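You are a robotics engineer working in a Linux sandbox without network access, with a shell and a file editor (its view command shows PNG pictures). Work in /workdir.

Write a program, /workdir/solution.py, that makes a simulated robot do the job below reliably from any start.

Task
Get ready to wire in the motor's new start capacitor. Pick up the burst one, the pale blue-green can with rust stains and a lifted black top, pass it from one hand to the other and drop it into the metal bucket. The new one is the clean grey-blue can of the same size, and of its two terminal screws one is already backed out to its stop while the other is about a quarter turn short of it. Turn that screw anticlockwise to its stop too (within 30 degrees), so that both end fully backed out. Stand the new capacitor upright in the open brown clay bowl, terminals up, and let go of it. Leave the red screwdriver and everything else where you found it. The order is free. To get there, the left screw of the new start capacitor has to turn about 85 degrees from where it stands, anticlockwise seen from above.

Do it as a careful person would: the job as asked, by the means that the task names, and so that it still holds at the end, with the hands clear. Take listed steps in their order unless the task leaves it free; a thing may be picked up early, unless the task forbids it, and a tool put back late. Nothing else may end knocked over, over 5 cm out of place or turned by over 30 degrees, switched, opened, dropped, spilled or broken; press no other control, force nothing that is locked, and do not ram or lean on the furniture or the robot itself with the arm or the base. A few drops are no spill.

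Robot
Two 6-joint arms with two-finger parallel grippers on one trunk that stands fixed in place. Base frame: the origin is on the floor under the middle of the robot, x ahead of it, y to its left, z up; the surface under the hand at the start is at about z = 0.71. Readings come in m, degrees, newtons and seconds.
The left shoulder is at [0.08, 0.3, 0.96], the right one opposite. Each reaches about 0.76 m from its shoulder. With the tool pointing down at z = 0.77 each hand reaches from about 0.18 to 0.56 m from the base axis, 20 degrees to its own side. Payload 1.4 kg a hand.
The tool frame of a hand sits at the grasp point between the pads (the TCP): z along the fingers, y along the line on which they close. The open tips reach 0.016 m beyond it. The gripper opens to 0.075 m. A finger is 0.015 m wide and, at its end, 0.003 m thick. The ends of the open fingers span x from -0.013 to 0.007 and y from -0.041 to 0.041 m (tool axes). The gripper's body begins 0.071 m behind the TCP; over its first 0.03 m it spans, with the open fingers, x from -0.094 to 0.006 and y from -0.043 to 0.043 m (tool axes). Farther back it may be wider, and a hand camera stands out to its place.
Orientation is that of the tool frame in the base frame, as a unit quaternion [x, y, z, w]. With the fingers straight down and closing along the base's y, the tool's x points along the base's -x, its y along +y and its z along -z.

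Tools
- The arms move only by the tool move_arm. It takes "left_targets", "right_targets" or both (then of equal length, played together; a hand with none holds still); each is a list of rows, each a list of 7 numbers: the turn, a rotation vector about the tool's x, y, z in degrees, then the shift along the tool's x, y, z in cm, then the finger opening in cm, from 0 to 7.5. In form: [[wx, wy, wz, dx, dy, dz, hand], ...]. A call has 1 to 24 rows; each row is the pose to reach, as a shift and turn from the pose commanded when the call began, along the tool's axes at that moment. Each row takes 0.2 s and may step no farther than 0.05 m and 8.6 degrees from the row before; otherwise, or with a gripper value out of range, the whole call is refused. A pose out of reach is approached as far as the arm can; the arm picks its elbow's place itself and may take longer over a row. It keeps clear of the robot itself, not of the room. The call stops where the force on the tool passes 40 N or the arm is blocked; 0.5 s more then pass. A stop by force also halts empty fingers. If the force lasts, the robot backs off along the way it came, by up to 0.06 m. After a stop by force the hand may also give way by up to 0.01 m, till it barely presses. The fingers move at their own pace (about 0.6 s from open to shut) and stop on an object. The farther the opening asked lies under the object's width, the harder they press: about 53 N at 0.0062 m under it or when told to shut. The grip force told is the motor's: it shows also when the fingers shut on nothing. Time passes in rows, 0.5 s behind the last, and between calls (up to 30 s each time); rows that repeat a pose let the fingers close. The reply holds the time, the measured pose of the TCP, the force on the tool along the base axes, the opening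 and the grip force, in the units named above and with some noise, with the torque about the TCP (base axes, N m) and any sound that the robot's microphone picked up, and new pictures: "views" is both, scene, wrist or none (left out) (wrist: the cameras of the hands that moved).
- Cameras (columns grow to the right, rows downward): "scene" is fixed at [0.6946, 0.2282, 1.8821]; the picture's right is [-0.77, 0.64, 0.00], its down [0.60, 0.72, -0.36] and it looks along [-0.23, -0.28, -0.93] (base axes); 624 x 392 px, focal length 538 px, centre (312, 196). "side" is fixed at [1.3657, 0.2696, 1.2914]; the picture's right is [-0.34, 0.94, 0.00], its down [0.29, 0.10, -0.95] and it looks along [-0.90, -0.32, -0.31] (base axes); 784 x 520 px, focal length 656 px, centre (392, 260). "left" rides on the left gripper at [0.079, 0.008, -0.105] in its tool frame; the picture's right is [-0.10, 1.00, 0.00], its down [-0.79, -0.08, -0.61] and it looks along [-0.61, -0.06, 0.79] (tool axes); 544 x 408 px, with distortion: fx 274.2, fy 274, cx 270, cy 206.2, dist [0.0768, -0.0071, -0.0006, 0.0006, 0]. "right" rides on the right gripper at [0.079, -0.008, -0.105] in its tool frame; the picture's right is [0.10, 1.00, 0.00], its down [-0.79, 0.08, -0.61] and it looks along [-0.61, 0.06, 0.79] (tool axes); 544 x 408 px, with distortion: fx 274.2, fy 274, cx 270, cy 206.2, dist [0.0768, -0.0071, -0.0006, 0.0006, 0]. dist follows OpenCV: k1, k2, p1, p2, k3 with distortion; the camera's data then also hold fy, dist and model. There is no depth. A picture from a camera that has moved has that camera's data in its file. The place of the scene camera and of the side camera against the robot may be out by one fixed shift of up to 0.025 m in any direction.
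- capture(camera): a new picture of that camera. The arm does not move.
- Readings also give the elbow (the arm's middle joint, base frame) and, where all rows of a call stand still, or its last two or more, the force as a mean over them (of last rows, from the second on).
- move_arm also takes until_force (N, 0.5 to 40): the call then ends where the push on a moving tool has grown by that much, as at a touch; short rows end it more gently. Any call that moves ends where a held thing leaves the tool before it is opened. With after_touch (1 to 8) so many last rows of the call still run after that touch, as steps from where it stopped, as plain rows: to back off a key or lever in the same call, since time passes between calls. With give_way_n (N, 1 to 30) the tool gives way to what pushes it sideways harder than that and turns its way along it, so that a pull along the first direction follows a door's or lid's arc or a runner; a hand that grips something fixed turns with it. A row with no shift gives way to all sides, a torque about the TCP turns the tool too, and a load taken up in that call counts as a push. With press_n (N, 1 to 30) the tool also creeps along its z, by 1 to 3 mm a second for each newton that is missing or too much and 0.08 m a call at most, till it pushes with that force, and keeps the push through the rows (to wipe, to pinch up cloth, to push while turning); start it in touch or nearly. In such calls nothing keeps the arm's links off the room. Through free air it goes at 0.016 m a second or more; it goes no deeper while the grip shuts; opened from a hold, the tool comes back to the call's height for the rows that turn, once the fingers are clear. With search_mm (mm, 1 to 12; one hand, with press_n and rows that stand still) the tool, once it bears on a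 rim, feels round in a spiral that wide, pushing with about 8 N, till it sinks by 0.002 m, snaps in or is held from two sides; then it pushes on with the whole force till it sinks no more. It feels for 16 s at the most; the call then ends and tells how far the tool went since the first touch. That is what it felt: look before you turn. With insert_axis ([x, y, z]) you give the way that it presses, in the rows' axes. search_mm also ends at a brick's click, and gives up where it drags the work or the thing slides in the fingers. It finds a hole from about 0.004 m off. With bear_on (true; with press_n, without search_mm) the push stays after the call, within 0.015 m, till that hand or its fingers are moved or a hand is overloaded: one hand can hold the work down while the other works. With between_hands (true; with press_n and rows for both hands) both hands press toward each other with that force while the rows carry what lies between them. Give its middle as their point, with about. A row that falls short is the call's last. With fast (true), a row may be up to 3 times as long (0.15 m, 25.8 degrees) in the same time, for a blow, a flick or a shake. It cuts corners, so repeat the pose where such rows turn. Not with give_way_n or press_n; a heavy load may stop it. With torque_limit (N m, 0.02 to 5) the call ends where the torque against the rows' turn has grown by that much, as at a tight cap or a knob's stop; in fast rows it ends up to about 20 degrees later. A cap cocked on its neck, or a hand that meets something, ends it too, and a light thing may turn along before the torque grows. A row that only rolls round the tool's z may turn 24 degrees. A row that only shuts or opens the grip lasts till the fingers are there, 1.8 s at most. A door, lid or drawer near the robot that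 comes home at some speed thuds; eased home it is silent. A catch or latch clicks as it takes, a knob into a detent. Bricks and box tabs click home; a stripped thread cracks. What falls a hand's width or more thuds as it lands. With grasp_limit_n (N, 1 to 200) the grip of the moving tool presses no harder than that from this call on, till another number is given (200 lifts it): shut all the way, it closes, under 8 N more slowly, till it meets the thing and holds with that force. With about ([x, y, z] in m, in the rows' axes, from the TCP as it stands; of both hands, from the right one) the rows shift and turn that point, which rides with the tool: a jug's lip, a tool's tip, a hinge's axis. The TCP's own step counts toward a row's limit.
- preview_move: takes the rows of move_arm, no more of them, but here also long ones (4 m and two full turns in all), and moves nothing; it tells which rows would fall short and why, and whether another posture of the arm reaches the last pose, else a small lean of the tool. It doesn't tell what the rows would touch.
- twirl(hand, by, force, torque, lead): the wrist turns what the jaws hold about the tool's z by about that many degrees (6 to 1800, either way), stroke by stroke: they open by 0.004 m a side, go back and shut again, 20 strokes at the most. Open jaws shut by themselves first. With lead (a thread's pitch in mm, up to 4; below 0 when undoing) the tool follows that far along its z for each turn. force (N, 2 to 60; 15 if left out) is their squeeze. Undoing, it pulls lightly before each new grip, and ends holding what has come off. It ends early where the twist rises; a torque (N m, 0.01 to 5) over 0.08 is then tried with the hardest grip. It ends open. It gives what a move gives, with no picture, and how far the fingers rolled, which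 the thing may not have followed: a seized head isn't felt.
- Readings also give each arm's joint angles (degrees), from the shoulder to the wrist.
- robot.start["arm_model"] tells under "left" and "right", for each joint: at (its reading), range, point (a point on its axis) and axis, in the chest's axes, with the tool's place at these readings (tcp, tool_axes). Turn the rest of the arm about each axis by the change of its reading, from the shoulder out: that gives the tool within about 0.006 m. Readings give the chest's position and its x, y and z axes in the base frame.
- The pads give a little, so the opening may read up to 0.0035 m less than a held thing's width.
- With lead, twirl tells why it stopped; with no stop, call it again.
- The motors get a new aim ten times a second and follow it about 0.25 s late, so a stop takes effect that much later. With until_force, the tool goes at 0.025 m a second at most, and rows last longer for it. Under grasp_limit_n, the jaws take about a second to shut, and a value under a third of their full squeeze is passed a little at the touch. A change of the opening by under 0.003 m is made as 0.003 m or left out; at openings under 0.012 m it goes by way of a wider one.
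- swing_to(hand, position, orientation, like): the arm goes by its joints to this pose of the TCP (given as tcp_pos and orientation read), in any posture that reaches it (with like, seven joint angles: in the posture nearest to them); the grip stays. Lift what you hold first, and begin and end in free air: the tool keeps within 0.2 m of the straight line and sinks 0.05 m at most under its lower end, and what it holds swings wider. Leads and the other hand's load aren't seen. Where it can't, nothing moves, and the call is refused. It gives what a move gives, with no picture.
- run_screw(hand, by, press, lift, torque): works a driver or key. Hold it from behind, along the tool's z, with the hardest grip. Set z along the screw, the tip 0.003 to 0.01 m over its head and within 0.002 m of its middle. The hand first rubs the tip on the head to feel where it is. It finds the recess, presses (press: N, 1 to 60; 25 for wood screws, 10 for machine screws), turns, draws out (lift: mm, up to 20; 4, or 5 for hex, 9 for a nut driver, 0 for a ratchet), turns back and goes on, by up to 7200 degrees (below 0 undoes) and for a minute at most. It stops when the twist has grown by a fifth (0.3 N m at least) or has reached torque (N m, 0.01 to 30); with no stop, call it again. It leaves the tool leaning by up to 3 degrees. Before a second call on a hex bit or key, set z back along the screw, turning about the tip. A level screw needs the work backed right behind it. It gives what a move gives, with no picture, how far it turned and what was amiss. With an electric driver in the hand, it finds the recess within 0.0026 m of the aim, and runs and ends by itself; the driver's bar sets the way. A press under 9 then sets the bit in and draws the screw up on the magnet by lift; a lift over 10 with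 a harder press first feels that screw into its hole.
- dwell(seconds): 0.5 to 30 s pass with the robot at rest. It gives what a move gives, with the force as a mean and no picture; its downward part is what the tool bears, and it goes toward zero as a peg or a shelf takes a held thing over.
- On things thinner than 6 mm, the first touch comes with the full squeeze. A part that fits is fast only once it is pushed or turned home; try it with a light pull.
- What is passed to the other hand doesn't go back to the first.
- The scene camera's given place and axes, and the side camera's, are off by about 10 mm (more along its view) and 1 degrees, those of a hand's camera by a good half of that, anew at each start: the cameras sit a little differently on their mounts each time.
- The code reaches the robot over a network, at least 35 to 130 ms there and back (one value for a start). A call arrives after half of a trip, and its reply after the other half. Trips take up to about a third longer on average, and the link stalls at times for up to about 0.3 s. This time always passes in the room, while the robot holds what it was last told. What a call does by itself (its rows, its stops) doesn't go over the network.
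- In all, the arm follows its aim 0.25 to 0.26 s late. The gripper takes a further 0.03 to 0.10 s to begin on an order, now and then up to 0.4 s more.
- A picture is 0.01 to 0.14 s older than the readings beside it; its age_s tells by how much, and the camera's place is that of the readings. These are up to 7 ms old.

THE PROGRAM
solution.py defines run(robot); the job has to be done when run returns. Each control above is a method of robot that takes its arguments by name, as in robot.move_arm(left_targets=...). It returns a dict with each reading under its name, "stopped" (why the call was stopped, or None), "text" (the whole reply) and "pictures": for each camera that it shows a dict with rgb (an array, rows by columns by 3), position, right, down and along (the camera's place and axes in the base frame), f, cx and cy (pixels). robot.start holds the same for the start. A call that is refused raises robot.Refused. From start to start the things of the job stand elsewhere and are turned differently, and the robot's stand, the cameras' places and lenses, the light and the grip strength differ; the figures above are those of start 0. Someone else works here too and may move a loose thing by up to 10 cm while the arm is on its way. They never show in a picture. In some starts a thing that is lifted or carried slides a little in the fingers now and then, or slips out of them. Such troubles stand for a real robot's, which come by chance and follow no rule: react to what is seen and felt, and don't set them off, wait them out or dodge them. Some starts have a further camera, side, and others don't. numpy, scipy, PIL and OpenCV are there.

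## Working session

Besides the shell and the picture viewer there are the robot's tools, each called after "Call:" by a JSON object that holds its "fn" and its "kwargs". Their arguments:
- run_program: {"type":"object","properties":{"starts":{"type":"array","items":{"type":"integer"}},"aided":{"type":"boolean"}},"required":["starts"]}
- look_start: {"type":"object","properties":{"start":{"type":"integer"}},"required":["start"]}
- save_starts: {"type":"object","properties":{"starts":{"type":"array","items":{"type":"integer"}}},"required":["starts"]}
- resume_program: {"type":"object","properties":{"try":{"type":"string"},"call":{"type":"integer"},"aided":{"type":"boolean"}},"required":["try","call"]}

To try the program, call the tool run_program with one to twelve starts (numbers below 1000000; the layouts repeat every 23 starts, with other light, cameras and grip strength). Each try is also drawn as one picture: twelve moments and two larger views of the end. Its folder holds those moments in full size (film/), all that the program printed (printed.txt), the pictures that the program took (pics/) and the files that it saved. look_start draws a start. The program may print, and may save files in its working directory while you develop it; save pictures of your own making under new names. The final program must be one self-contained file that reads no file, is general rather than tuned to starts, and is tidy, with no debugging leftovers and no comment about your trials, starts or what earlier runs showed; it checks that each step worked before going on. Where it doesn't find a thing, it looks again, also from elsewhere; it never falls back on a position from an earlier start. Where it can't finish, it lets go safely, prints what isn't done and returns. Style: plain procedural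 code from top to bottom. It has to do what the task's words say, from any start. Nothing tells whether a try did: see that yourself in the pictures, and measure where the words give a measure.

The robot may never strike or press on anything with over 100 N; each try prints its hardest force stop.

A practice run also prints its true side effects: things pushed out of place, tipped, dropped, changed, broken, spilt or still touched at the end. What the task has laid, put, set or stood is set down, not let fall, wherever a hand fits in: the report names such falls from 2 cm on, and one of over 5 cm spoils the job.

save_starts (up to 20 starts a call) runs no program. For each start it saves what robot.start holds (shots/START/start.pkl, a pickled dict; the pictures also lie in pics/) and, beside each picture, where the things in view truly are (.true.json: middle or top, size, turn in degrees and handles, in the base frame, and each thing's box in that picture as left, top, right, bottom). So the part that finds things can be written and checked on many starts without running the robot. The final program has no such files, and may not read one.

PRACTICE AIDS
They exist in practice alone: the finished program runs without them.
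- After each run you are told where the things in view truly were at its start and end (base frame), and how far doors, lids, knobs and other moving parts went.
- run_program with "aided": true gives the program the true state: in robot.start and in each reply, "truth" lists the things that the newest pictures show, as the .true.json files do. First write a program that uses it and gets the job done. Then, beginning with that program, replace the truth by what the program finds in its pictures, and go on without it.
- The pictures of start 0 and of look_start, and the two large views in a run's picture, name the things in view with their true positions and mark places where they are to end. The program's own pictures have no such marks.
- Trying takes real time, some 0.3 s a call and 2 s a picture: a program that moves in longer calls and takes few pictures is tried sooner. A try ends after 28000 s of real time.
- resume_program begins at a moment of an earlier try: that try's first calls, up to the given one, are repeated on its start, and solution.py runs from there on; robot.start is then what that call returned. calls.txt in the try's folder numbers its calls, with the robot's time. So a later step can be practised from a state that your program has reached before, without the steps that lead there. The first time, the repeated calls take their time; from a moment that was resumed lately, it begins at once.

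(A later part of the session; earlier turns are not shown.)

Call:
{"fn": "run_program", "kwargs": {"starts": [1001,2018,2048,2025,2087,2071,2037,2099,2092,2031,2097]}}

```text
start 1001: the program ran to its end; ended at 335 s after 219 calls; force stops 0; side effects: none; picture: runs/034_start1001/film.png
truly, at the start (base frame, m): burst start capacitor middle [0.511, -0.19, 0.735], turned -90.0 degrees; metal bucket middle [0.625, 0.312, 0.84], turned -148.0 degrees; new start capacitor middle [0.529, -0.05, 0.735], turned -90.0 degrees; clay bowl middle [0.706, -0.119, 0.748], turned 35.0 degrees; red screwdriver middle [0.502, -0.397, 0.723], turned -90.0 degrees; left screw of the burst start capacitor middle [0.567, -0.18, 0.736], turned to 300.0 degrees (shut 0.0, open 1200.0); metal bucket handle middle [0.576, 0.39, 0.945], turned to 93.0 degrees (shut 93.0, open -93.0); right screw of the new start capacitor middle [0.583, -0.059, 0.737], turned to 1200.0 degrees (shut 0.0, open 1200.0)
truly, at the end (base frame, m): burst start capacitor middle [0.651, 0.306, 0.739], turned 74.0 degrees; metal bucket middle [0.628, 0.311, 0.84], turned -148.0 degrees; new start capacitor middle [0.709, -0.115, 0.776], turned 54.0 degrees; clay bowl middle [0.706, -0.119, 0.748], turned 35.0 degrees; red screwdriver middle [0.502, -0.397, 0.723], turned -90.0 degrees; metal bucket handle middle [0.578, 0.389, 0.945], turned to 93.0 degrees (shut 93.0, open -93.0)
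truly, parts that move: left screw of the burst start capacitor turns from 0 (shut) to 1200 (open) degrees: 300 at the start, 300 to 300 on the way, 300 at the end; metal bucket handle turns from 93 (shut) to -93 (open) degrees: 93 at the start, 93 to 93 on the way, 93 at the end; right screw of the new start capacitor turns from 0 (shut) to 1200 (open) degrees: 1200 at the start, 1200 to 1200 on the way, 1200 at the end; left screw of the new start capacitor turns from 0 (shut) to 1200 (open) degrees: 1110 at the start, 1110 to 1200 on the way, 1200 at the end
bin_burst_can: the can isn't where it was
Done: the burst capacitor is in the bucket
turn_screw: stopped in row 8 (right hand): the held thing left the tool; the commanded pose is now the measured one
Done: the new capacitor's left screw is backed out
stand_new_can: stopped in row 4 (right hand): the held thing left the tool; the commanded pose is now the measured one
Done: the new capacitor stands in the bowl

start 2018: the program ran to its end; ended at 285 s after 195 calls; force stops 1, the hardest at 40 N; side effects: none; picture: runs/034_start2018/film.png
truly, at the start (base frame, m): burst start capacitor middle [0.561, -0.24, 0.735], turned -90.0 degrees; metal bucket middle [0.612, 0.209, 0.84], turned -41.0 degrees; new start capacitor middle [0.579, -0.1, 0.735], turned -90.0 degrees; clay bowl middle [0.818, -0.227, 0.748], turned 56.0 degrees; red screwdriver middle [0.552, -0.447, 0.723], turned -90.0 degrees; metal bucket handle middle [0.551, 0.139, 0.945], turned to 93.0 degrees (shut 93.0, open -93.0)
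truly, at the end (base frame, m): burst start capacitor middle [0.637, 0.12, 0.739], turned 103.0 degrees; metal bucket middle [0.633, 0.183, 0.84], turned -24.0 degrees; new start capacitor middle [0.819, -0.221, 0.776], turned -84.0 degrees; clay bowl middle [0.818, -0.227, 0.748], turned 56.0 degrees; red screwdriver middle [0.552, -0.447, 0.723], turned -90.0 degrees
truly, parts that move: metal bucket handle turns from 93 (shut) to -93 (open) degrees: 93 at the start, 93 to 93 on the way, 93 at the end; blue reset button slides from 0 (shut) to 6 (open) mm: -0 at the start, -0 to -0 on the way, -0 at the end; right screw of the new start capacitor turns from 0 (shut) to 1200 (open) degrees: 1200 at the start, 1200 to 1200 on the way, 1200 at the end; left screw of the new start capacitor turns from 0 (shut) to 1200 (open) degrees: 1110 at the start, 1109.1 to 1200 on the way, 1200 at the end; green start button slides from 0 (shut) to 6 (open) mm: -0 at the start, -0 to -0 on the way, -0 at the end; red stop button slides from 0 (shut) to 6 (open) mm: -0 at the start, -0 to -0 on the way, -0 at the end; meter dial turns from 0 (shut) to 135 (open) degrees: 0 at the start, 0 to 0 on the way, 0 at the end
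get_ready: stopped in row 17 (left hand): the force on the tool passed its limit at 40 N (the readings are from after the stop); the commanded pose is now the measured one
Done: the burst capacitor is in the bucket
Done: the new capacitor's left screw is backed out
Done: the new capacitor stands in the bowl

start 2048: the program ran to its end; ended at 260 s after 176 calls; force stops 0; side effects: none; picture: runs/034_start2048/film.png
truly, at the start (base frame, m): burst start capacitor middle [0.511, -0.19, 0.735], turned -90.0 degrees; metal bucket middle [0.654, 0.366, 0.841], turned 28.0 degrees; left screw of the new start capacitor middle [0.583, -0.04, 0.737], turned to 1110.0 degrees (shut 0.0, open 1200.0); new start capacitor middle [0.529, -0.05, 0.735], turned -90.0 degrees; clay bowl middle [0.775, -0.154, 0.748], turned -62.0 degrees; red screwdriver middle [0.502, -0.397, 0.723], turned -90.0 degrees; metal bucket handle middle [0.697, 0.284, 0.946], turned to 93.0 degrees (shut 93.0, open -93.0); right screw of the new start capacitor middle [0.583, -0.059, 0.737], turned to 1200.0 degrees (shut 0.0, open 1200.0)
truly, at the end (base frame, m): burst start capacitor middle [0.696, 0.383, 0.739], turned -120.0 degrees; metal bucket middle [0.66, 0.368, 0.841], turned 28.0 degrees; new start capacitor middle [0.775, -0.15, 0.776], turned -78.0 degrees; clay bowl middle [0.775, -0.154, 0.748], turned -62.0 degrees; red screwdriver middle [0.502, -0.397, 0.723], turned -90.0 degrees
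truly, parts that move: left screw of the new start capacitor turns from 0 (shut) to 1200 (open) degrees: 1110 at the start, 1109.9 to 1200 on the way, 1200 at the end; metal bucket handle turns from 93 (shut) to -93 (open) degrees: 93 at the start, 93 to 93 on the way, 93 at the end; right screw of the new start capacitor turns from 0 (shut) to 1200 (open) degrees: 1200 at the start, 1200 to 1200 on the way, 1200 at the end; blue reset button slides from 0 (shut) to 6 (open) mm: -0 at the start, -0 to -0 on the way, -0 at the end; green start button slides from 0 (shut) to 6 (open) mm: -0 at the start, -0 to -0 on the way, -0 at the end; left screw of the burst start capacitor turns from 0 (shut) to 1200 (open) degrees: 300 at the start, 300 to 300 on the way, 300 at the end; right screw of the burst start capacitor turns from 0 (shut) to 1200 (open) degrees: 300 at the start, 300 to 300 on the way, 300 at the end; meter dial turns from 0 (shut) to 135 (open) degrees: 0 at the start, 0 to 0 on the way, 0 at the end
bin_burst_can: the can isn't where it was
Done: the burst capacitor is in the bucket
Done: the new capacitor's left screw is backed out
Done: the new capacitor stands in the bowl

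start 2025: the program ran to its end; ended at 243 s after 162 calls; force stops 0; side effects: none; picture: runs/034_start2025/film.png
truly, at the start (base frame, m): burst start capacitor middle [0.511, -0.19, 0.735], turned -90.0 degrees; metal bucket middle [0.654, 0.366, 0.841], turned 28.0 degrees; left screw of the new start capacitor middle [0.583, -0.04, 0.737], turned to 1110.0 degrees (shut 0.0, open 1200.0); new start capacitor middle [0.529, -0.05, 0.735], turned -90.0 degrees; clay bowl middle [0.775, -0.154, 0.748], turned -62.0 degrees; red screwdriver middle [0.502, -0.397, 0.723], turned -90.0 degrees; metal bucket handle middle [0.697, 0.284, 0.946], turned to 93.0 degrees (shut 93.0, open -93.0); right screw of the new start capacitor middle [0.583, -0.059, 0.737], turned to 1200.0 degrees (shut 0.0, open 1200.0)
truly, at the end (base frame, m): burst start capacitor middle [0.691, 0.347, 0.739], turned 118.0 degrees; metal bucket middle [0.659, 0.368, 0.841], turned 28.0 degrees; new start capacitor middle [0.776, -0.149, 0.776], turned -78.0 degrees; clay bowl middle [0.775, -0.154, 0.748], turned -62.0 degrees; red screwdriver middle [0.502, -0.397, 0.723], turned -90.0 degrees
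truly, parts that move: left screw of the new start capacitor turns from 0 (shut) to 1200 (open) degrees: 1110 at the start, 1109.3 to 1200 on the way, 1200 at the end; metal bucket handle turns from 93 (shut) to -93 (open) degrees: 93 at the start, 93 to 93 on the way, 93 at the end; right screw of the new start capacitor turns from 0 (shut) to 1200 (open) degrees: 1200 at the start, 1200 to 1200 on the way, 1200 at the end; green start button slides from 0 (shut) to 6 (open) mm: -0 at the start, -0 to -0 on the way, -0 at the end; left screw of the burst start capacitor turns from 0 (shut) to 1200 (open) degrees: 300 at the start, 300 to 300 on the way, 300 at the end; right screw of the burst start capacitor turns from 0 (shut) to 1200 (open) degrees: 300 at the start, 300 to 300 on the way, 300 at the end; meter dial turns from 0 (shut) to 135 (open) degrees: 0 at the start, 0 to 0 on the way, 0 at the end
Done: the burst capacitor is in the bucket
Done: the new capacitor's left screw is backed out
Done: the new capacitor stands in the bowl

start 2087: the program ran to its end; ended at 470 s after 318 calls; force stops 1, the hardest at 40 N; side effects: none; picture: runs/034_start2087/film.png
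truly, at the start (base frame, m): burst start capacitor middle [0.561, -0.24, 0.735], turned -90.0 degrees; metal bucket middle [0.612, 0.209, 0.84], turned -41.0 degrees; new start capacitor middle [0.579, -0.1, 0.735], turned -90.0 degrees; clay bowl middle [0.818, -0.227, 0.748], turned 56.0 degrees; red screwdriver middle [0.552, -0.447, 0.723], turned -90.0 degrees; metal bucket handle middle [0.551, 0.139, 0.945], turned to 93.0 degrees (shut 93.0, open -93.0)
truly, at the end (base frame, m): burst start capacitor middle [0.646, 0.201, 0.739], turned 78.0 degrees; metal bucket middle [0.613, 0.209, 0.84], turned -41.0 degrees; new start capacitor middle [0.815, -0.222, 0.776], turned -100.0 degrees; clay bowl middle [0.818, -0.227, 0.748], turned 56.0 degrees; red screwdriver middle [0.552, -0.447, 0.723], turned -90.0 degrees; metal bucket handle middle [0.552, 0.139, 0.945], turned to 93.0 degrees (shut 93.0, open -93.0)
truly, parts that move: metal bucket handle turns from 93 (shut) to -93 (open) degrees: 93 at the start, 93 to 93 on the way, 93 at the end; blue reset button slides from 0 (shut) to 6 (open) mm: -0 at the start, -0 to -0 on the way, -0 at the end; right screw of the new start capacitor turns from 0 (shut) to 1200 (open) degrees: 1200 at the start, 1200 to 1200 on the way, 1200 at the end; right screw of the burst start capacitor turns from 0 (shut) to 1200 (open) degrees: 300 at the start, 300 to 300 on the way, 300 at the end; left screw of the new start capacitor turns from 0 (shut) to 1200 (open) degrees: 1110 at the start, 1109.8 to 1200 on the way, 1200 at the end; green start button slides from 0 (shut) to 6 (open) mm: -0 at the start, -0 to -0 on the way, -0 at the end; red stop button slides from 0 (shut) to 6 (open) mm: -0 at the start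, -0 to -0 on the way, -0 at the end
Done: the burst capacitor is in the bucket
turn_screw: stopped in row 2 (right hand): the force on the tool passed its limit at 40 N (the readings are from after the stop); the commanded pose is now the measured one
turn_screw: stopped in row 5 (right hand): the held thing left the tool; the commanded pose is now the measured one
turn_screw: the new can isn't where it was
turn_screw: stopped in row 4 (right hand): the held thing left the tool; the commanded pose is now the measured one
turn_screw: stopped in row 10 (right hand): the held thing left the tool; the commanded pose is now the measured one
Done: the new capacitor's left screw is backed out
Done: the new capacitor stands in the bowl

start 2071: the program ran to its end; ended at 311 s after 212 calls; force stops 0; side effects: none; picture: runs/034_start2071/film.png
truly, at the start (base frame, m): burst start capacitor middle [0.511, -0.19, 0.735], turned -90.0 degrees; metal bucket middle [0.654, 0.366, 0.841], turned 28.0 degrees; left screw of the new start capacitor middle [0.583, -0.04, 0.737], turned to 1110.0 degrees (shut 0.0, open 1200.0); new start capacitor middle [0.529, -0.05, 0.735], turned -90.0 degrees; clay bowl middle [0.775, -0.154, 0.748], turned -62.0 degrees; red screwdriver middle [0.502, -0.397, 0.723], turned -90.0 degrees; metal bucket handle middle [0.697, 0.284, 0.946], turned to 93.0 degrees (shut 93.0, open -93.0); right screw of the new start capacitor middle [0.583, -0.059, 0.737], turned to 1200.0 degrees (shut 0.0, open 1200.0)
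truly, at the end (base frame, m): burst start capacitor middle [0.686, 0.409, 0.74], turned -103.0 degrees; metal bucket middle [0.663, 0.366, 0.841], turned 28.0 degrees; new start capacitor middle [0.773, -0.15, 0.776], turned -79.0 degrees; clay bowl middle [0.775, -0.154, 0.748], turned -62.0 degrees; red screwdriver middle [0.502, -0.397, 0.723], turned -90.0 degrees
truly, parts that move: left screw of the new start capacitor turns from 0 (shut) to 1200 (open) degrees: 1110 at the start, 1109.7 to 1200 on the way, 1199.9 at the end; metal bucket handle turns from 93 (shut) to -93 (open) degrees: 93 at the start, 93 to 93 on the way, 93 at the end; right screw of the new start capacitor turns from 0 (shut) to 1200 (open) degrees: 1200 at the start, 1200 to 1200 on the way, 1200 at the end; blue reset button slides from 0 (shut) to 6 (open) mm: -0 at the start, -0 to -0 on the way, -0 at the end; green start button slides from 0 (shut) to 6 (open) mm: -0 at the start, -0 to -0 on the way, -0 at the end; red stop button slides from 0 (shut) to 6 (open) mm: -0 at the start, -0 to -0 on the way, -0 at the end; meter dial turns from 0 (shut) to 135 (open) degrees: 0 at the start, 0 to 0 on the way, 0 at the end
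Done: the burst capacitor is in the bucket
Done: the new capacitor's left screw is backed out
stand_new_can: stopped in row 4 (right hand): the held thing left the tool; the commanded pose is now the measured one
Done: the new capacitor stands in the bowl

start 2037: the program ran to its end; ended at 309 s after 203 calls; force stops 0; side effects: none; picture: runs/034_start2037/film.png
truly, at the start (base frame, m): burst start capacitor middle [0.511, -0.14, 0.735], turned -90.0 degrees; metal bucket middle [0.549, 0.393, 0.84], turned -132.0 degrees; new start capacitor middle [0.529, 0.0, 0.735], turned -90.0 degrees; clay bowl middle [0.725, 0.023, 0.748], turned -135.0 degrees; red screwdriver middle [0.502, -0.347, 0.723], turned -90.0 degrees; metal bucket handle middle [0.48, 0.455, 0.945], turned to 93.0 degrees (shut 93.0, open -93.0); left screw of the burst start capacitor middle [0.567, -0.13, 0.736], turned to 300.0 degrees (shut 0.0, open 1200.0); right screw of the new start capacitor middle [0.583, -0.009, 0.737], turned to 1200.0 degrees (shut 0.0, open 1200.0)
truly, at the end (base frame, m): burst start capacitor middle [0.571, 0.4, 0.739], turned -66.0 degrees; metal bucket middle [0.554, 0.395, 0.84], turned -132.0 degrees; new start capacitor middle [0.733, 0.018, 0.776], turned -64.0 degrees; clay bowl middle [0.725, 0.023, 0.748], turned -135.0 degrees; metal bucket handle middle [0.485, 0.457, 0.945], turned to 93.0 degrees (shut 93.0, open -93.0); red screwdriver middle [0.502, -0.347, 0.723], turned -90.0 degrees
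truly, parts that move: metal bucket handle turns from 93 (shut) to -93 (open) degrees: 93 at the start, 93 to 93 on the way, 93 at the end; left screw of the burst start capacitor turns from 0 (shut) to 1200 (open) degrees: 300 at the start, 300 to 300 on the way, 300 at the end; right screw of the new start capacitor turns from 0 (shut) to 1200 (open) degrees: 1200 at the start, 1200 to 1200 on the way, 1200 at the end; left screw of the new start capacitor turns from 0 (shut) to 1200 (open) degrees: 1110 at the start, 1109.9 to 1200 on the way, 1200 at the end
Done: the burst capacitor is in the bucket
turn_screw: stopped in row 10 (right hand): the held thing left the tool; the commanded pose is now the measured one
Done: the new capacitor's left screw is backed out
Done: the new capacitor stands in the bowl

start 2099: the program ran to its end; ended at 247 s after 170 calls; force stops 0; side effects: none; picture: runs/034_start2099/film.png
truly, at the start (base frame, m): burst start capacitor middle [0.511, -0.24, 0.735], turned -90.0 degrees; metal bucket middle [0.6, 0.248, 0.84], turned 112.0 degrees; new start capacitor middle [0.529, -0.1, 0.735], turned -90.0 degrees; clay bowl middle [0.725, -0.048, 0.748], turned 139.0 degrees; red screwdriver middle [0.502, -0.447, 0.723], turned -90.0 degrees; metal bucket handle middle [0.686, 0.282, 0.945], turned to 93.0 degrees (shut 93.0, open -93.0)
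truly, at the end (base frame, m): burst start capacitor middle [0.584, 0.213, 0.739], turned -66.0 degrees; metal bucket middle [0.604, 0.248, 0.84], turned 112.0 degrees; new start capacitor middle [0.728, -0.046, 0.776], turned -70.0 degrees; clay bowl middle [0.725, -0.048, 0.748], turned 139.0 degrees; red screwdriver middle [0.502, -0.447, 0.723], turned -90.0 degrees
truly, parts that move: metal bucket handle turns from 93 (shut) to -93 (open) degrees: 93 at the start, 93 to 93 on the way, 93 at the end; right screw of the new start capacitor turns from 0 (shut) to 1200 (open) degrees: 1200 at the start, 1200 to 1200 on the way, 1200 at the end; left screw of the new start capacitor turns from 0 (shut) to 1200 (open) degrees: 1110 at the start, 1109.9 to 1200 on the way, 1200 at the end
Done: the burst capacitor is in the bucket
Done: the new capacitor's left screw is backed out
stand_new_can: the bowl isn't where it was
Done: the new capacitor stands in the bowl

start 2092: the program ran to its end; ended at 294 s after 183 calls; force stops 0; side effects: none; picture: runs/034_start2092/film.png
truly, at the start (base frame, m): burst start capacitor middle [0.561, -0.19, 0.735], turned -90.0 degrees; metal bucket middle [0.569, 0.337, 0.84], turned -28.0 degrees; new start capacitor middle [0.579, -0.05, 0.735], turned -90.0 degrees; clay bowl middle [0.785, -0.061, 0.748], turned 27.0 degrees; red screwdriver middle [0.552, -0.397, 0.723], turned -90.0 degrees; metal bucket handle middle [0.525, 0.256, 0.945], turned to 93.0 degrees (shut 93.0, open -93.0)
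truly, at the end (base frame, m): burst start capacitor middle [0.625, 0.301, 0.739], turned 154.0 degrees; metal bucket middle [0.572, 0.339, 0.84], turned -29.0 degrees; new start capacitor middle [0.78, -0.058, 0.776], turned -71.0 degrees; clay bowl middle [0.785, -0.061, 0.748], turned 27.0 degrees; red screwdriver middle [0.552, -0.397, 0.723], turned -90.0 degrees; metal bucket handle middle [0.528, 0.257, 0.945], turned to 93.0 degrees (shut 93.0, open -93.0)
truly, parts that move: metal bucket handle turns from 93 (shut) to -93 (open) degrees: 93 at the start, 93 to 93 on the way, 93 at the end; right screw of the new start capacitor turns from 0 (shut) to 1200 (open) degrees: 1200 at the start, 1200 to 1200 on the way, 1200 at the end; left screw of the new start capacitor turns from 0 (shut) to 1200 (open) degrees: 1110 at the start, 1109.6 to 1200 on the way, 1200 at the end
bin_burst_can: the can isn't where it was
Done: the burst capacitor is in the bucket
Done: the new capacitor's left screw is backed out
Done: the new capacitor stands in the bowl

start 2031: the program ran to its end; ended at 254 s after 168 calls; force stops 0; side effects: none; picture: runs/034_start2031/film.png
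truly, at the start (base frame, m): burst start capacitor middle [0.511, -0.19, 0.735], turned -90.0 degrees; metal bucket middle [0.605, 0.174, 0.84], turned 22.0 degrees; new start capacitor middle [0.529, -0.05, 0.735], turned -90.0 degrees; clay bowl middle [0.7, -0.213, 0.748], turned 18.0 degrees; red screwdriver middle [0.502, -0.397, 0.723], turned -90.0 degrees; right screw of the new start capacitor middle [0.583, -0.059, 0.737], turned to 1200.0 degrees (shut 0.0, open 1200.0); metal bucket handle middle [0.64, 0.088, 0.945], turned to 93.0 degrees (shut 93.0, open -93.0)
truly, at the end (base frame, m): burst start capacitor middle [0.637, 0.179, 0.739], turned -101.0 degrees; metal bucket middle [0.608, 0.174, 0.84], turned 22.0 degrees; left screw of the new start capacitor middle [0.718, -0.205, 0.829], turned to 1200.0 degrees (shut 0.0, open 1200.0); new start capacitor middle [0.718, -0.215, 0.776], turned -106.0 degrees; clay bowl middle [0.711, -0.212, 0.748], turned 17.0 degrees; red screwdriver middle [0.502, -0.397, 0.723], turned -90.0 degrees
truly, parts that move: right screw of the new start capacitor turns from 0 (shut) to 1200 (open) degrees: 1200 at the start, 1200 to 1200 on the way, 1200 at the end; metal bucket handle turns from 93 (shut) to -93 (open) degrees: 93 at the start, 93 to 93 on the way, 93 at the end; left screw of the new start capacitor turns from 0 (shut) to 1200 (open) degrees: 1110 at the start, 1109.9 to 1200 on the way, 1200 at the end; red stop button slides from 0 (shut) to 6 (open) mm: -0 at the start, -0 to -0 on the way, -0 at the end
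Done: the burst capacitor is in the bucket
Done: the new capacitor's left screw is backed out
Done: the new capacitor stands in the bowl

start 2097: the program ran to its end; ended at 296 s after 189 calls; force stops 0; side effects: none; picture: runs/034_start2097/film.png
truly, at the start (base frame, m): burst start capacitor middle [0.511, -0.14, 0.735], turned -90.0 degrees; metal bucket middle [0.473, 0.268, 0.84], turned 69.0 degrees; new start capacitor middle [0.529, 0.0, 0.735], turned -90.0 degrees; clay bowl middle [0.735, -0.14, 0.748], turned 171.0 degrees; metal bucket handle middle [0.559, 0.234, 0.945], turned to 93.0 degrees (shut 93.0, open -93.0); red screwdriver middle [0.502, -0.347, 0.723], turned -90.0 degrees; right screw of the new start capacitor middle [0.583, -0.009, 0.737], turned to 1200.0 degrees (shut 0.0, open 1200.0)
truly, at the end (base frame, m): burst start capacitor middle [0.421, 0.237, 0.739], turned -140.0 degrees; metal bucket middle [0.474, 0.268, 0.84], turned 69.0 degrees; new start capacitor middle [0.728, -0.139, 0.776], turned -75.0 degrees; clay bowl middle [0.735, -0.14, 0.748], turned 171.0 degrees; red screwdriver middle [0.502, -0.347, 0.723], turned -90.0 degrees; metal bucket handle middle [0.56, 0.234, 0.945], turned to 93.0 degrees (shut 93.0, open -93.0)
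truly, parts that move: metal bucket handle turns from 93 (shut) to -93 (open) degrees: 93 at the start, 93 to 93 on the way, 93 at the end; right screw of the new start capacitor turns from 0 (shut) to 1200 (open) degrees: 1200 at the start, 1200 to 1200 on the way, 1200 at the end; left screw of the new start capacitor turns from 0 (shut) to 1200 (open) degrees: 1110 at the start, 1110 to 1200 on the way, 1200 at the end; blue reset button slides from 0 (shut) to 6 (open) mm: -0 at the start, -0 to -0 on the way, -0 at the end; green start button slides from 0 (shut) to 6 (open) mm: -0 at the start, -0 to -0 on the way, -0 at the end; red stop button slides from 0 (shut) to 6 (open) mm: -0 at the start, -0 to -0 on the way, -0 at the end; big pulley turns from 0 (shut) to 360 (open) degrees: 0 at the start, 0 to 0 on the way, 0 at the end
bin_burst_can: the can isn't where it was
Done: the burst capacitor is in the bucket
Done: the new capacitor's left screw is backed out
Done: the new capacitor stands in the bowl
```

```bash
cd /workdir; ls; ls runs | tail -20; wc -l dev/src/*.py; grep "^[a-zA-Z]" runs/034_start2018/trace.txt | head -60
```

```text
dev
pics
runs
shots
solution.py
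start0
031_start141
031_start143
031_start2023
032_start1002
032_start1006
032_start141
032_start143
033_start141
033_start2023
034_start1001
034_start2018
034_start2025
034_start2031
034_start2037
034_start2048
034_start2071
034_start2087
034_start2092
034_start2097
034_start2099
  438 dev/src/a.py
  613 dev/src/b.py
  520 dev/src/c.py
   48 dev/src/dev.py
 1619 total
get_ready: stopped in row 17 (left hand): the force on the tool passed its limit at 40 N (the readings are from after the stop); the commanded pose is now the measured one
Done: the burst capacitor is in the bucket
Done: the new capacitor's left screw is backed out
Done: the new capacitor stands in the bowl
```

```bash
cd /workdir; cat dev/src/a.py
```

```text
"""Bin the burst capacitor, back out the new one's left screw and stand the new one in the bowl.

Lengths are in metres and angles in degrees; poses are 4x4 matrices in the base frame.
A can's frame sits in the middle of its body: x towards the terminals, z through the label.
The dict `job` holds the robot, what it was last told and where things were last seen.
A step that fails one of its checks raises RuntimeError and is begun again.
"""

import base64
import itertools
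import zlib

import cv2
import numpy as np
from numpy.linalg import inv, norm
from scipy.optimize import least_squares
from scipy.spatial.transform import Rotation

UP = np.array([0.0, 0.0, 1.0])
TABLE = 0.71
HANDS = ("left", "right")

# The things of the job.
CAN_RADIUS = 0.025
CAN_HALF = 0.0495
CAN_PROFILE = [(-CAN_HALF, 0.022), (-0.0465, 0.025), (0.0465, 0.025), (CAN_HALF, 0.0225)]
LEFT_SCREW = np.array([0.064, 0.0095, 0.004])  # top of its head, in the can's frame
RIMS = {"bowl": (TABLE + 0.076, (0.054, 0.061)), "bucket": (TABLE + 0.258, (0.131, 0.139))}
BOWL_DEPTH = 0.067
STANDING_TOP = (TABLE + 0.106, (0.018, 0.025))  # the rim of a can that stands in the bowl

# One of the two like blocks of print on the new can: 96 x 76 cells of 0.5 mm, two bits of ink each.
LABEL = (
@LABEL@
)
LABEL_CELL = 0.0005
LABEL_ARC = 0.0201  # radians round the can for each cell
LABEL_START = -0.043

# The hand, in its tool frame; a finger's y counts from its pad.
OPEN = 0.075
FINGERTIP = np.array([0.0065, 0.0015, 0.0155])
FINGER = np.array([
    [0.007, 0.0, 0.016], [-0.005, 0.003, 0.016], [0.007, 0.008, -0.006], [-0.03, 0.0, -0.015],
    [0.004, 0.02, -0.035], [0.003, 0.031, -0.06], [0.003, 0.0, -0.06], [-0.09, 0.0, -0.055],
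    [-0.09, 0.02, -0.06]])
PALM = np.array([
    [0.006, 0.05, -0.1], [-0.094, 0.05, -0.1], [0.04, 0.005, -0.122], [0.068, 0.02, -0.112],
    [0.088, 0.02, -0.098], [0.098, 0.02, -0.118], [-0.02, 0.025, -0.18], [-0.07, 0.025, -0.18]])
PINCH = np.array([0.002, 0.0, 0.0128])  # where the top of a screw's head sits between the tips
WRIST = np.array([-0.044, 0.0, -0.1663])

# The arms: the joints that move, the links' lengths, and what a straight elbow reads.
JOINTS = [0, 1, 3, 4, 5, 6]
SHOULDER = np.array([0.02, 0.0, 0.0409])
UPPER_ARM, FOREARM, WRIST_LINK = 0.264, 0.2523, 0.0737
ELBOW_SET = 13.76
# The least bend of an elbow: for a pose with reach to spare, for any planned one, for a correction.
EASY_ELBOW, BENT_ELBOW, STRAIGHT_ELBOW = 48, 28, 18
TRUNK = np.array([0.16, 0.2, 0.97])  # how far the robot's body goes ahead, sideways and up

# Places that suit the arms: where they wait, where they look round, where a hand's camera checks
# its fingertips, where the screw is turned and where the hands meet.
PARKING = {"left": ([0.24, 0.46, 1.06], 45, 25), "right": ([0.30, -0.42, 0.90], -25, 0)}
LOOKOUTS = {"left": [([0.36, y, 1.12], yaw, 35) for y, yaw in ((0.38, 15), (0.2, -20))],
            "right": [([0.58, y, 0.96], yaw, 35) for y, yaw in ((-0.25, 5), (-0.12, 20))]}
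BARE_SPOTS = {
    "left": [(0.33, -0.02, 0.81), (0.31, -0.07, 0.8), (0.33, 0.03, 0.8), (0.35, -0.03, 0.86)],
    "right": [(0.32, -0.2, 0.82), (0.31, -0.1, 0.81), (0.31, -0.28, 0.81), (0.29, -0.2, 0.86)]}
WORK_SPOT = np.array([0.385, -0.19, TABLE + CAN_RADIUS])
WORK_YAW = 15
MEETINGS = [([0.435, -0.145, 0.815], 20), ([0.41, -0.19, 0.815], 12), ([0.395, -0.23, 0.815], 6),
            ([0.43, -0.18, 0.85], 18), ([0.39, -0.23, 0.87], 8)]
GIVING_ROLL, TAKING_ROLL = 35, -65  # the hands' leans round the can as it is passed
SCREW_YAW = -42  # the hand's heading against the can's as it takes the screw
TRIES = 10

GLARE = 5.55  # the log of the brightness from which colours are washed out

# The bench as a grid, for looking at pictures from above.
CELL = 0.004
GRID = np.stack(np.meshgrid(np.arange(0.16, 1.0, CELL), np.arange(-0.62, 0.68, CELL),
                            indexing="ij"), -1)
IN_REACH = (0.3 < GRID[..., 0]) & (GRID[..., 0] < 0.89)


# ---------------------------------------------------------------- geometry

def unit(vector):
    return vector / (norm(vector, axis=-1, keepdims=True) + 1e-12)


def shifted(vector):
    pose = np.eye(4)
    pose[:3, 3] = vector
    return pose


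def turned(vector):
    pose = np.eye(4)
    pose[:3, :3] = cv2.Rodrigues(np.radians(np.array(vector, float)))[0]
    return pose


def frame(position, axes):
    """The pose with these x, y and z axes, made exactly square."""
    u, _, v = np.linalg.svd(np.array(axes, float).T)
    pose = shifted(position)
    pose[:3, :3] = u @ v
    return pose


def frame_along(position, x, roughly_z):
    y = unit(np.cross(roughly_z, x))
    return frame(position, [unit(x), y, np.cross(unit(x), y)])


def place(pose):
    return pose[:3, 3]


def apart(a, b):
    """The level distance between two poses."""
    return norm((place(a) - place(b))[:2])


def apply(pose, points):
    return points @ pose[:3, :3].T + place(pose)


def turn_between(a, b):
    """The rotation vector from a to b, in a's axes."""
    return np.degrees(Rotation.from_matrix(a[:3, :3].T @ b[:3, :3]).as_rotvec())


def turn_onto(a, b):
    """The least turn that lays direction a along direction b."""
    return turned(unit(np.cross(a, b)) * np.degrees(np.arctan2(norm(np.cross(a, b)), a @ b)))


def heading(vector):
    return np.degrees(np.arctan2(vector[1], vector[0]))


def wrapped(angle):
    return (angle + 180) % 360 - 180


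def pointing(position, yaw, pitch):
    """A tool pose: fingers down, leaning by pitch towards the heading yaw, camera behind."""
    return shifted(position) @ turned(UP * yaw) @ turned([0, 180 - pitch, 0])


def lifted(pose, height):
    return shifted(UP * height) @ pose


def backed(tool, distance):
    return tool @ shifted([0, 0, -distance])


def circle(radius, count):
    """Points round the z axis."""
    angles = np.linspace(0, 2 * np.pi, count, endpoint=False)
    return radius * np.c_[np.cos(angles), np.sin(angles), np.zeros(count)]


def sheet(xs, ys, z):
    """A grid of points, one row for each y."""
    return np.stack(np.meshgrid(xs, ys, [z]), -1)[:, :, 0]


def can_points(count):
    return np.concatenate([circle(r, count)[:, ::-1] + [x, 0, 0] for x, r in CAN_PROFILE])


def both_sides(points, opening=0.0):
    points = points + [0, opening / 2, 0]
    return np.array([points * [1, -1, 1], points])


# ---------------------------------------------------------------- the arms' reach

def arm_model(start, hand):
    model = start["arm_model"][hand]
    chest = frame(start["chest position"], start["chest axes"])
    limits = np.array(model["range"], float)[JOINTS] + [3, -3]
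    return {"at": np.array(model["at"])[JOINTS], "limits": limits,
            "points": apply(chest, np.array(model["point"])[JOINTS]),
            "axes": unit(np.array(model["axis"])[JOINTS]) @ chest[:3, :3].T,
            "tool": chest @ frame(model["tcp"], model["tool_axes"])}


def forward(arm, joints):
    """The tool's pose and each joint's point and axis at these angles."""
    pose, points, axes = np.eye(4), [], []
    for point, axis, angle in zip(arm["points"], arm["axes"], joints - arm["at"]):
        points.append(apply(pose, point))
        axes.append(pose[:3, :3] @ axis)
        turn = turned(axis * angle)
        turn[:3, 3] = point - turn[:3, :3] @ point
        pose = pose @ turn
    return pose @ arm["tool"], np.array(points), np.array(axes)


def inverse(arm, tool, elbow=BENT_ELBOW):
    """The joint angles that reach this pose with the elbow bent by at least so much, or None."""
    tool = shifted(-arm["points"][0]) @ tool
    swing = heading(apply(tool, WRIST))
    tool = turned(UP * -swing) @ tool
    lean, yaw, roll = Rotation.from_matrix(tool[:3, :3]).as_euler("YXZ", degrees=True)
    x, _, z = apply(tool, WRIST) - WRIST_LINK * turned([0, lean, 0])[:3, 2] - SHOULDER
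    cosine = (x * x + z * z - UPPER_ARM ** 2 - FOREARM ** 2) / (2 * UPPER_ARM * FOREARM)
    if abs(cosine) >= 1:
        return None
    sine, mirror = np.sqrt(1 - cosine ** 2), arm["axes"][0, 2]
    upper = heading([z, x]) - heading([UPPER_ARM + FOREARM * cosine, FOREARM * sine])
    bend = heading([cosine, sine]) + ELBOW_SET
    joints = wrapped(np.array([mirror * swing, upper, bend, lean - upper - bend,
                               90 + mirror * yaw, mirror * roll]))
    low, high = arm["limits"].T
    return joints if bend > elbow and (low < joints).all() and (joints < high).all() else None


def outwards(job, hand, point):
    """The level direction from the hand's shoulder to a point."""
    return unit((point - job["arm"][hand]["points"][0]) * [1, 1, 0])


def clearance(job, hand, joints, opening, load=None, targets=(), brush=0.0, berth=0.025):
    """The room to spare between the arm, with its load, and each thing but its targets.

    The cans and the bowl, which give way, may be brushed by so much; the bucket gets a berth.
    """
    tool, links, _ = forward(job["arm"][hand], joints)
    points = np.r_[both_sides(FINGER, opening).reshape(-1, 3), both_sides(PALM).reshape(-1, 3)]
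    links = np.linspace(links[2:5], links[3:6], 5).reshape(-1, 3)
    girth = np.r_[np.zeros(len(points)), np.full(len(links), 0.04)]
    if load is not None:
        body = np.r_[can_points(8), [[0.072, 0, 0]]]
        points, girth = np.r_[apply(load, body), points], np.r_[np.full(len(body), -0.004), girth]
    points = np.r_[apply(tool, points), links]
    gaps = [points[:, 2] - TABLE - 0.003, (np.abs(points) - TRUNK).max(1)]
    for name, pose in job["seen"].items():
        if name in targets:
            continue
        local = apply(inv(pose), points)
        if name in RIMS:
            side = norm(local[:, :2], axis=1) - RIMS[name][1][1] - 0.1 * np.minimum(local[:, 2], 0)
            margin = berth if name == "bucket" else 0.005 - brush
            gaps.append(np.maximum(side, local[:, 2]) - margin)
        else:
            local[:, 0] -= np.clip(local[:, 0], -0.04, 0.05)
            gaps.append(norm(local, axis=1) - CAN_RADIUS - 0.006 + brush)
    return (np.array(gaps) - girth).min(1)


def reachable(job, hand, tools, opening=OPEN, elbow=BENT_ELBOW, **options):
    for tool in tools:
        joints = inverse(job["arm"][hand], tool, elbow)
        if joints is None or clearance(job, hand, joints, opening, **options).min() < 0:
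            return False
    return True


def first_reachable(job, hand, tools, lift=0.0, **options):
    """The first of the poses that the hand can take, also when lifted by so much, or None."""
    return next((tool for tool in tools
                 if reachable(job, hand, [tool, lifted(tool, lift)], **options)), None)


# ---------------------------------------------------------------- moving

def tool_pose(job, hand):
    reply = job["reply"]
    axes = Rotation.from_quat(reply[hand + "_orientation"]).as_matrix().T
    return frame(reply[hand + "_tcp_pos"], axes)


def joint_angles(job, hand):
    return np.array(job["reply"][hand + "_joint angles"])[JOINTS]


def opening_of(job, hand):
    return job["reply"][hand + "_opening"]


def follow(job, hand, path, step=0.04, rest=1, **options):
    """Play straight lines through the poses of path, in rows no longer than step."""
    poses, last = [], job["aim"][hand]
    for target in path:
        if inverse(job["arm"][hand], target, STRAIGHT_ELBOW) is None:
            raise RuntimeError(f"a pose is out of the {hand} arm's reach")
        shift, spin = place(target) - place(last), turn_between(last, target)
        count = int(max(norm(shift) / step, norm(spin) / 8)) + 1
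        poses += [shifted(shift * k / count) @ last @ turned(spin * k / count)
                  for k in range(1, count + 1)]
        last = target
    poses += [last] * rest
    for first in range(0, len(poses), 24):
        aim, part = job["aim"][hand], poses[first:first + 24]
        rows = [np.r_[turn_between(aim, pose), 100 * place(inv(aim) @ pose),
                      100 * job["grip"][hand]].tolist() for pose in part]
        reply = job["reply"] = job["robot"].move_arm(**{hand + "_targets": rows}, **options)
        job["aim"][hand] = part[-1]
        if reply["stopped"]:
            job["aim"][hand] = tool_pose(job, hand)
            raise RuntimeError(reply["stopped"])
        if job["held"][hand] is not None and not holds_can(job, hand):
            raise RuntimeError(f"the can slipped out of the {hand} hand")


def within_reach(job, hand, pose):
    """The pose, drawn in a little towards the shoulder if the arm is too short for it."""
    for _ in range(12):
        if inverse(job["arm"][hand], pose, STRAIGHT_ELBOW) is not None:
            break
        pose = shifted(-0.002 * outwards(job, hand, place(pose))) @ pose
    return pose


def corrected(job, hand, goal):
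    """The pose to ask for so that the soft joints bring the tool to goal."""
    return within_reach(job, hand, job["aim"][hand] @ inv(tool_pose(job, hand)) @ goal)


def reach(job, hand, goal, step=0.02, tolerance=0.002):
    """Go straight to goal, then make up for the soft joints until the readings agree."""
    goal = within_reach(job, hand, goal)
    follow(job, hand, [goal], step)
    for _ in range(3):
        miss = norm(place(goal) - place(tool_pose(job, hand)))
        if not tolerance < miss < 0.035:
            break
        follow(job, hand, [corrected(job, hand, goal)], step, rest=2)
    if norm(place(goal) - place(tool_pose(job, hand))) > 0.015:
        raise RuntimeError(f"the {hand} hand was held back on its way")


def shift_hand(job, hand, shift, step):
    """Shift the hand by this vector, or by as much of it as the arm allows."""
    for part in (1, 0.8, 0.6, 0.4, 0.2):
        goal = shifted(part * shift) @ job["aim"][hand]
        if inverse(job["arm"][hand], goal, STRAIGHT_ELBOW) is not None:
            follow(job, hand, [goal], step)
            return


def rise(job, hand, height):
    shift_hand(job, hand, height * UP, 0.02)


def back_off(job, hand, distance):
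    shift_hand(job, hand, -distance * job["aim"][hand][:3, 2], 0.015)


def joint_path(corners):
    path = []
    for a, b in zip(corners, corners[1:]):
        path += list(np.linspace(a, b, int(np.abs(b - a).max() / 5) + 2)[1:])
    return path


def travel(job, hand, goal):
    """Go to goal by the joints, over the shortest of the routes that clear everything best."""
    arm, load = job["arm"][hand], job["held"][hand]

    def room(joints):
        return clearance(job, hand, joints, job["grip"][hand], load)

    def ways_up(joints):
        tool = forward(arm, joints)[0]
        ways = [inverse(arm, lifted(tool, height)) for height in (0.05, 0.12, 0.25)]
        ways += [np.array([joints[0], -5, 100, 10, 90, joints[5]])]
        return [[]] + [[way] for way in ways if way is not None]

    def tightest(route):
        rooms = np.array([room(joints) for joints in route])
        return rooms[rooms < np.minimum(room(start), room(end)) - 0.004].min(initial=0.025)

    for _ in range(4):
        if np.delete(room(joint_angles(job, hand)), 1).min() > 0:
            break
        rise(job, hand, 0.04)
    start, end = inverse(arm, job["aim"][hand], 0), inverse(arm, goal)
    if start is None:
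        start = np.clip(joint_angles(job, hand), *(arm["limits"] + [1, -1]).T)
    if end is None:
        raise RuntimeError(f"a pose is out of the {hand} arm's reach")
    routes = [joint_path([start, *a, *b, end]) for a in ways_up(start) for b in ways_up(end)]
    routes.sort(key=len)
    roomy = (route for route in routes if tightest(route) > 0.02)
    route = next(roomy, None) or max(routes, key=tightest)
    if tightest(route) < -0.01:
        raise RuntimeError(f"no clear way for the {hand} arm")
    follow(job, hand, [forward(arm, joints)[0] for joints in route[:-1]] + [goal])


def park(job, hand):
    spot = pointing(*PARKING[hand])
    if norm(place(spot) - place(job["aim"][hand])) > 0.01:
        travel(job, hand, spot)
        if norm(place(spot) - place(tool_pose(job, hand))) > 0.012 and job["held"][hand] is None:
            job["aim"][hand] = tool_pose(job, hand)


def set_grip(job, hand, opening, force=200):
    job["grip"][hand] = opening
    follow(job, hand, [], rest=6, grasp_limit_n=force)
    return opening_of(job, hand)


def holds_can(job, hand):
    return job["grip"][hand] == 0 and 0.043 < opening_of(job, hand) < 0.055


def let_go(job, hand, opening=OPEN):
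    job["held"][hand] = None
    if set_grip(job, hand, opening) < opening - 0.005:
        raise RuntimeError(f"the {hand} hand didn't open")


def lower(job, hand, goal):
    """Lower the held can until the tool stops sinking: at goal, or above if the can has slid."""
    def height():
        return place(tool_pose(job, hand))[2] - place(goal)[2]

    stalled = 0.0
    while height() > -0.02 and stalled < (0.01 if height() < 0.012 else 0.03):
        before = height()
        drop = np.clip(before - 0.008, 0.006, 0.02)
        above = job["aim"][hand] if stalled else corrected(job, hand, lifted(goal, before))
        follow(job, hand, [lifted(above, -drop)], 0.005, rest=2)
        stalled = stalled + drop if before - height() < 0.0015 else 0.0
    rested = stalled and height() < 0.032
    rise(job, hand, stalled)
    if not rested:
        raise RuntimeError("the can didn't come to rest at the height that it should")
```

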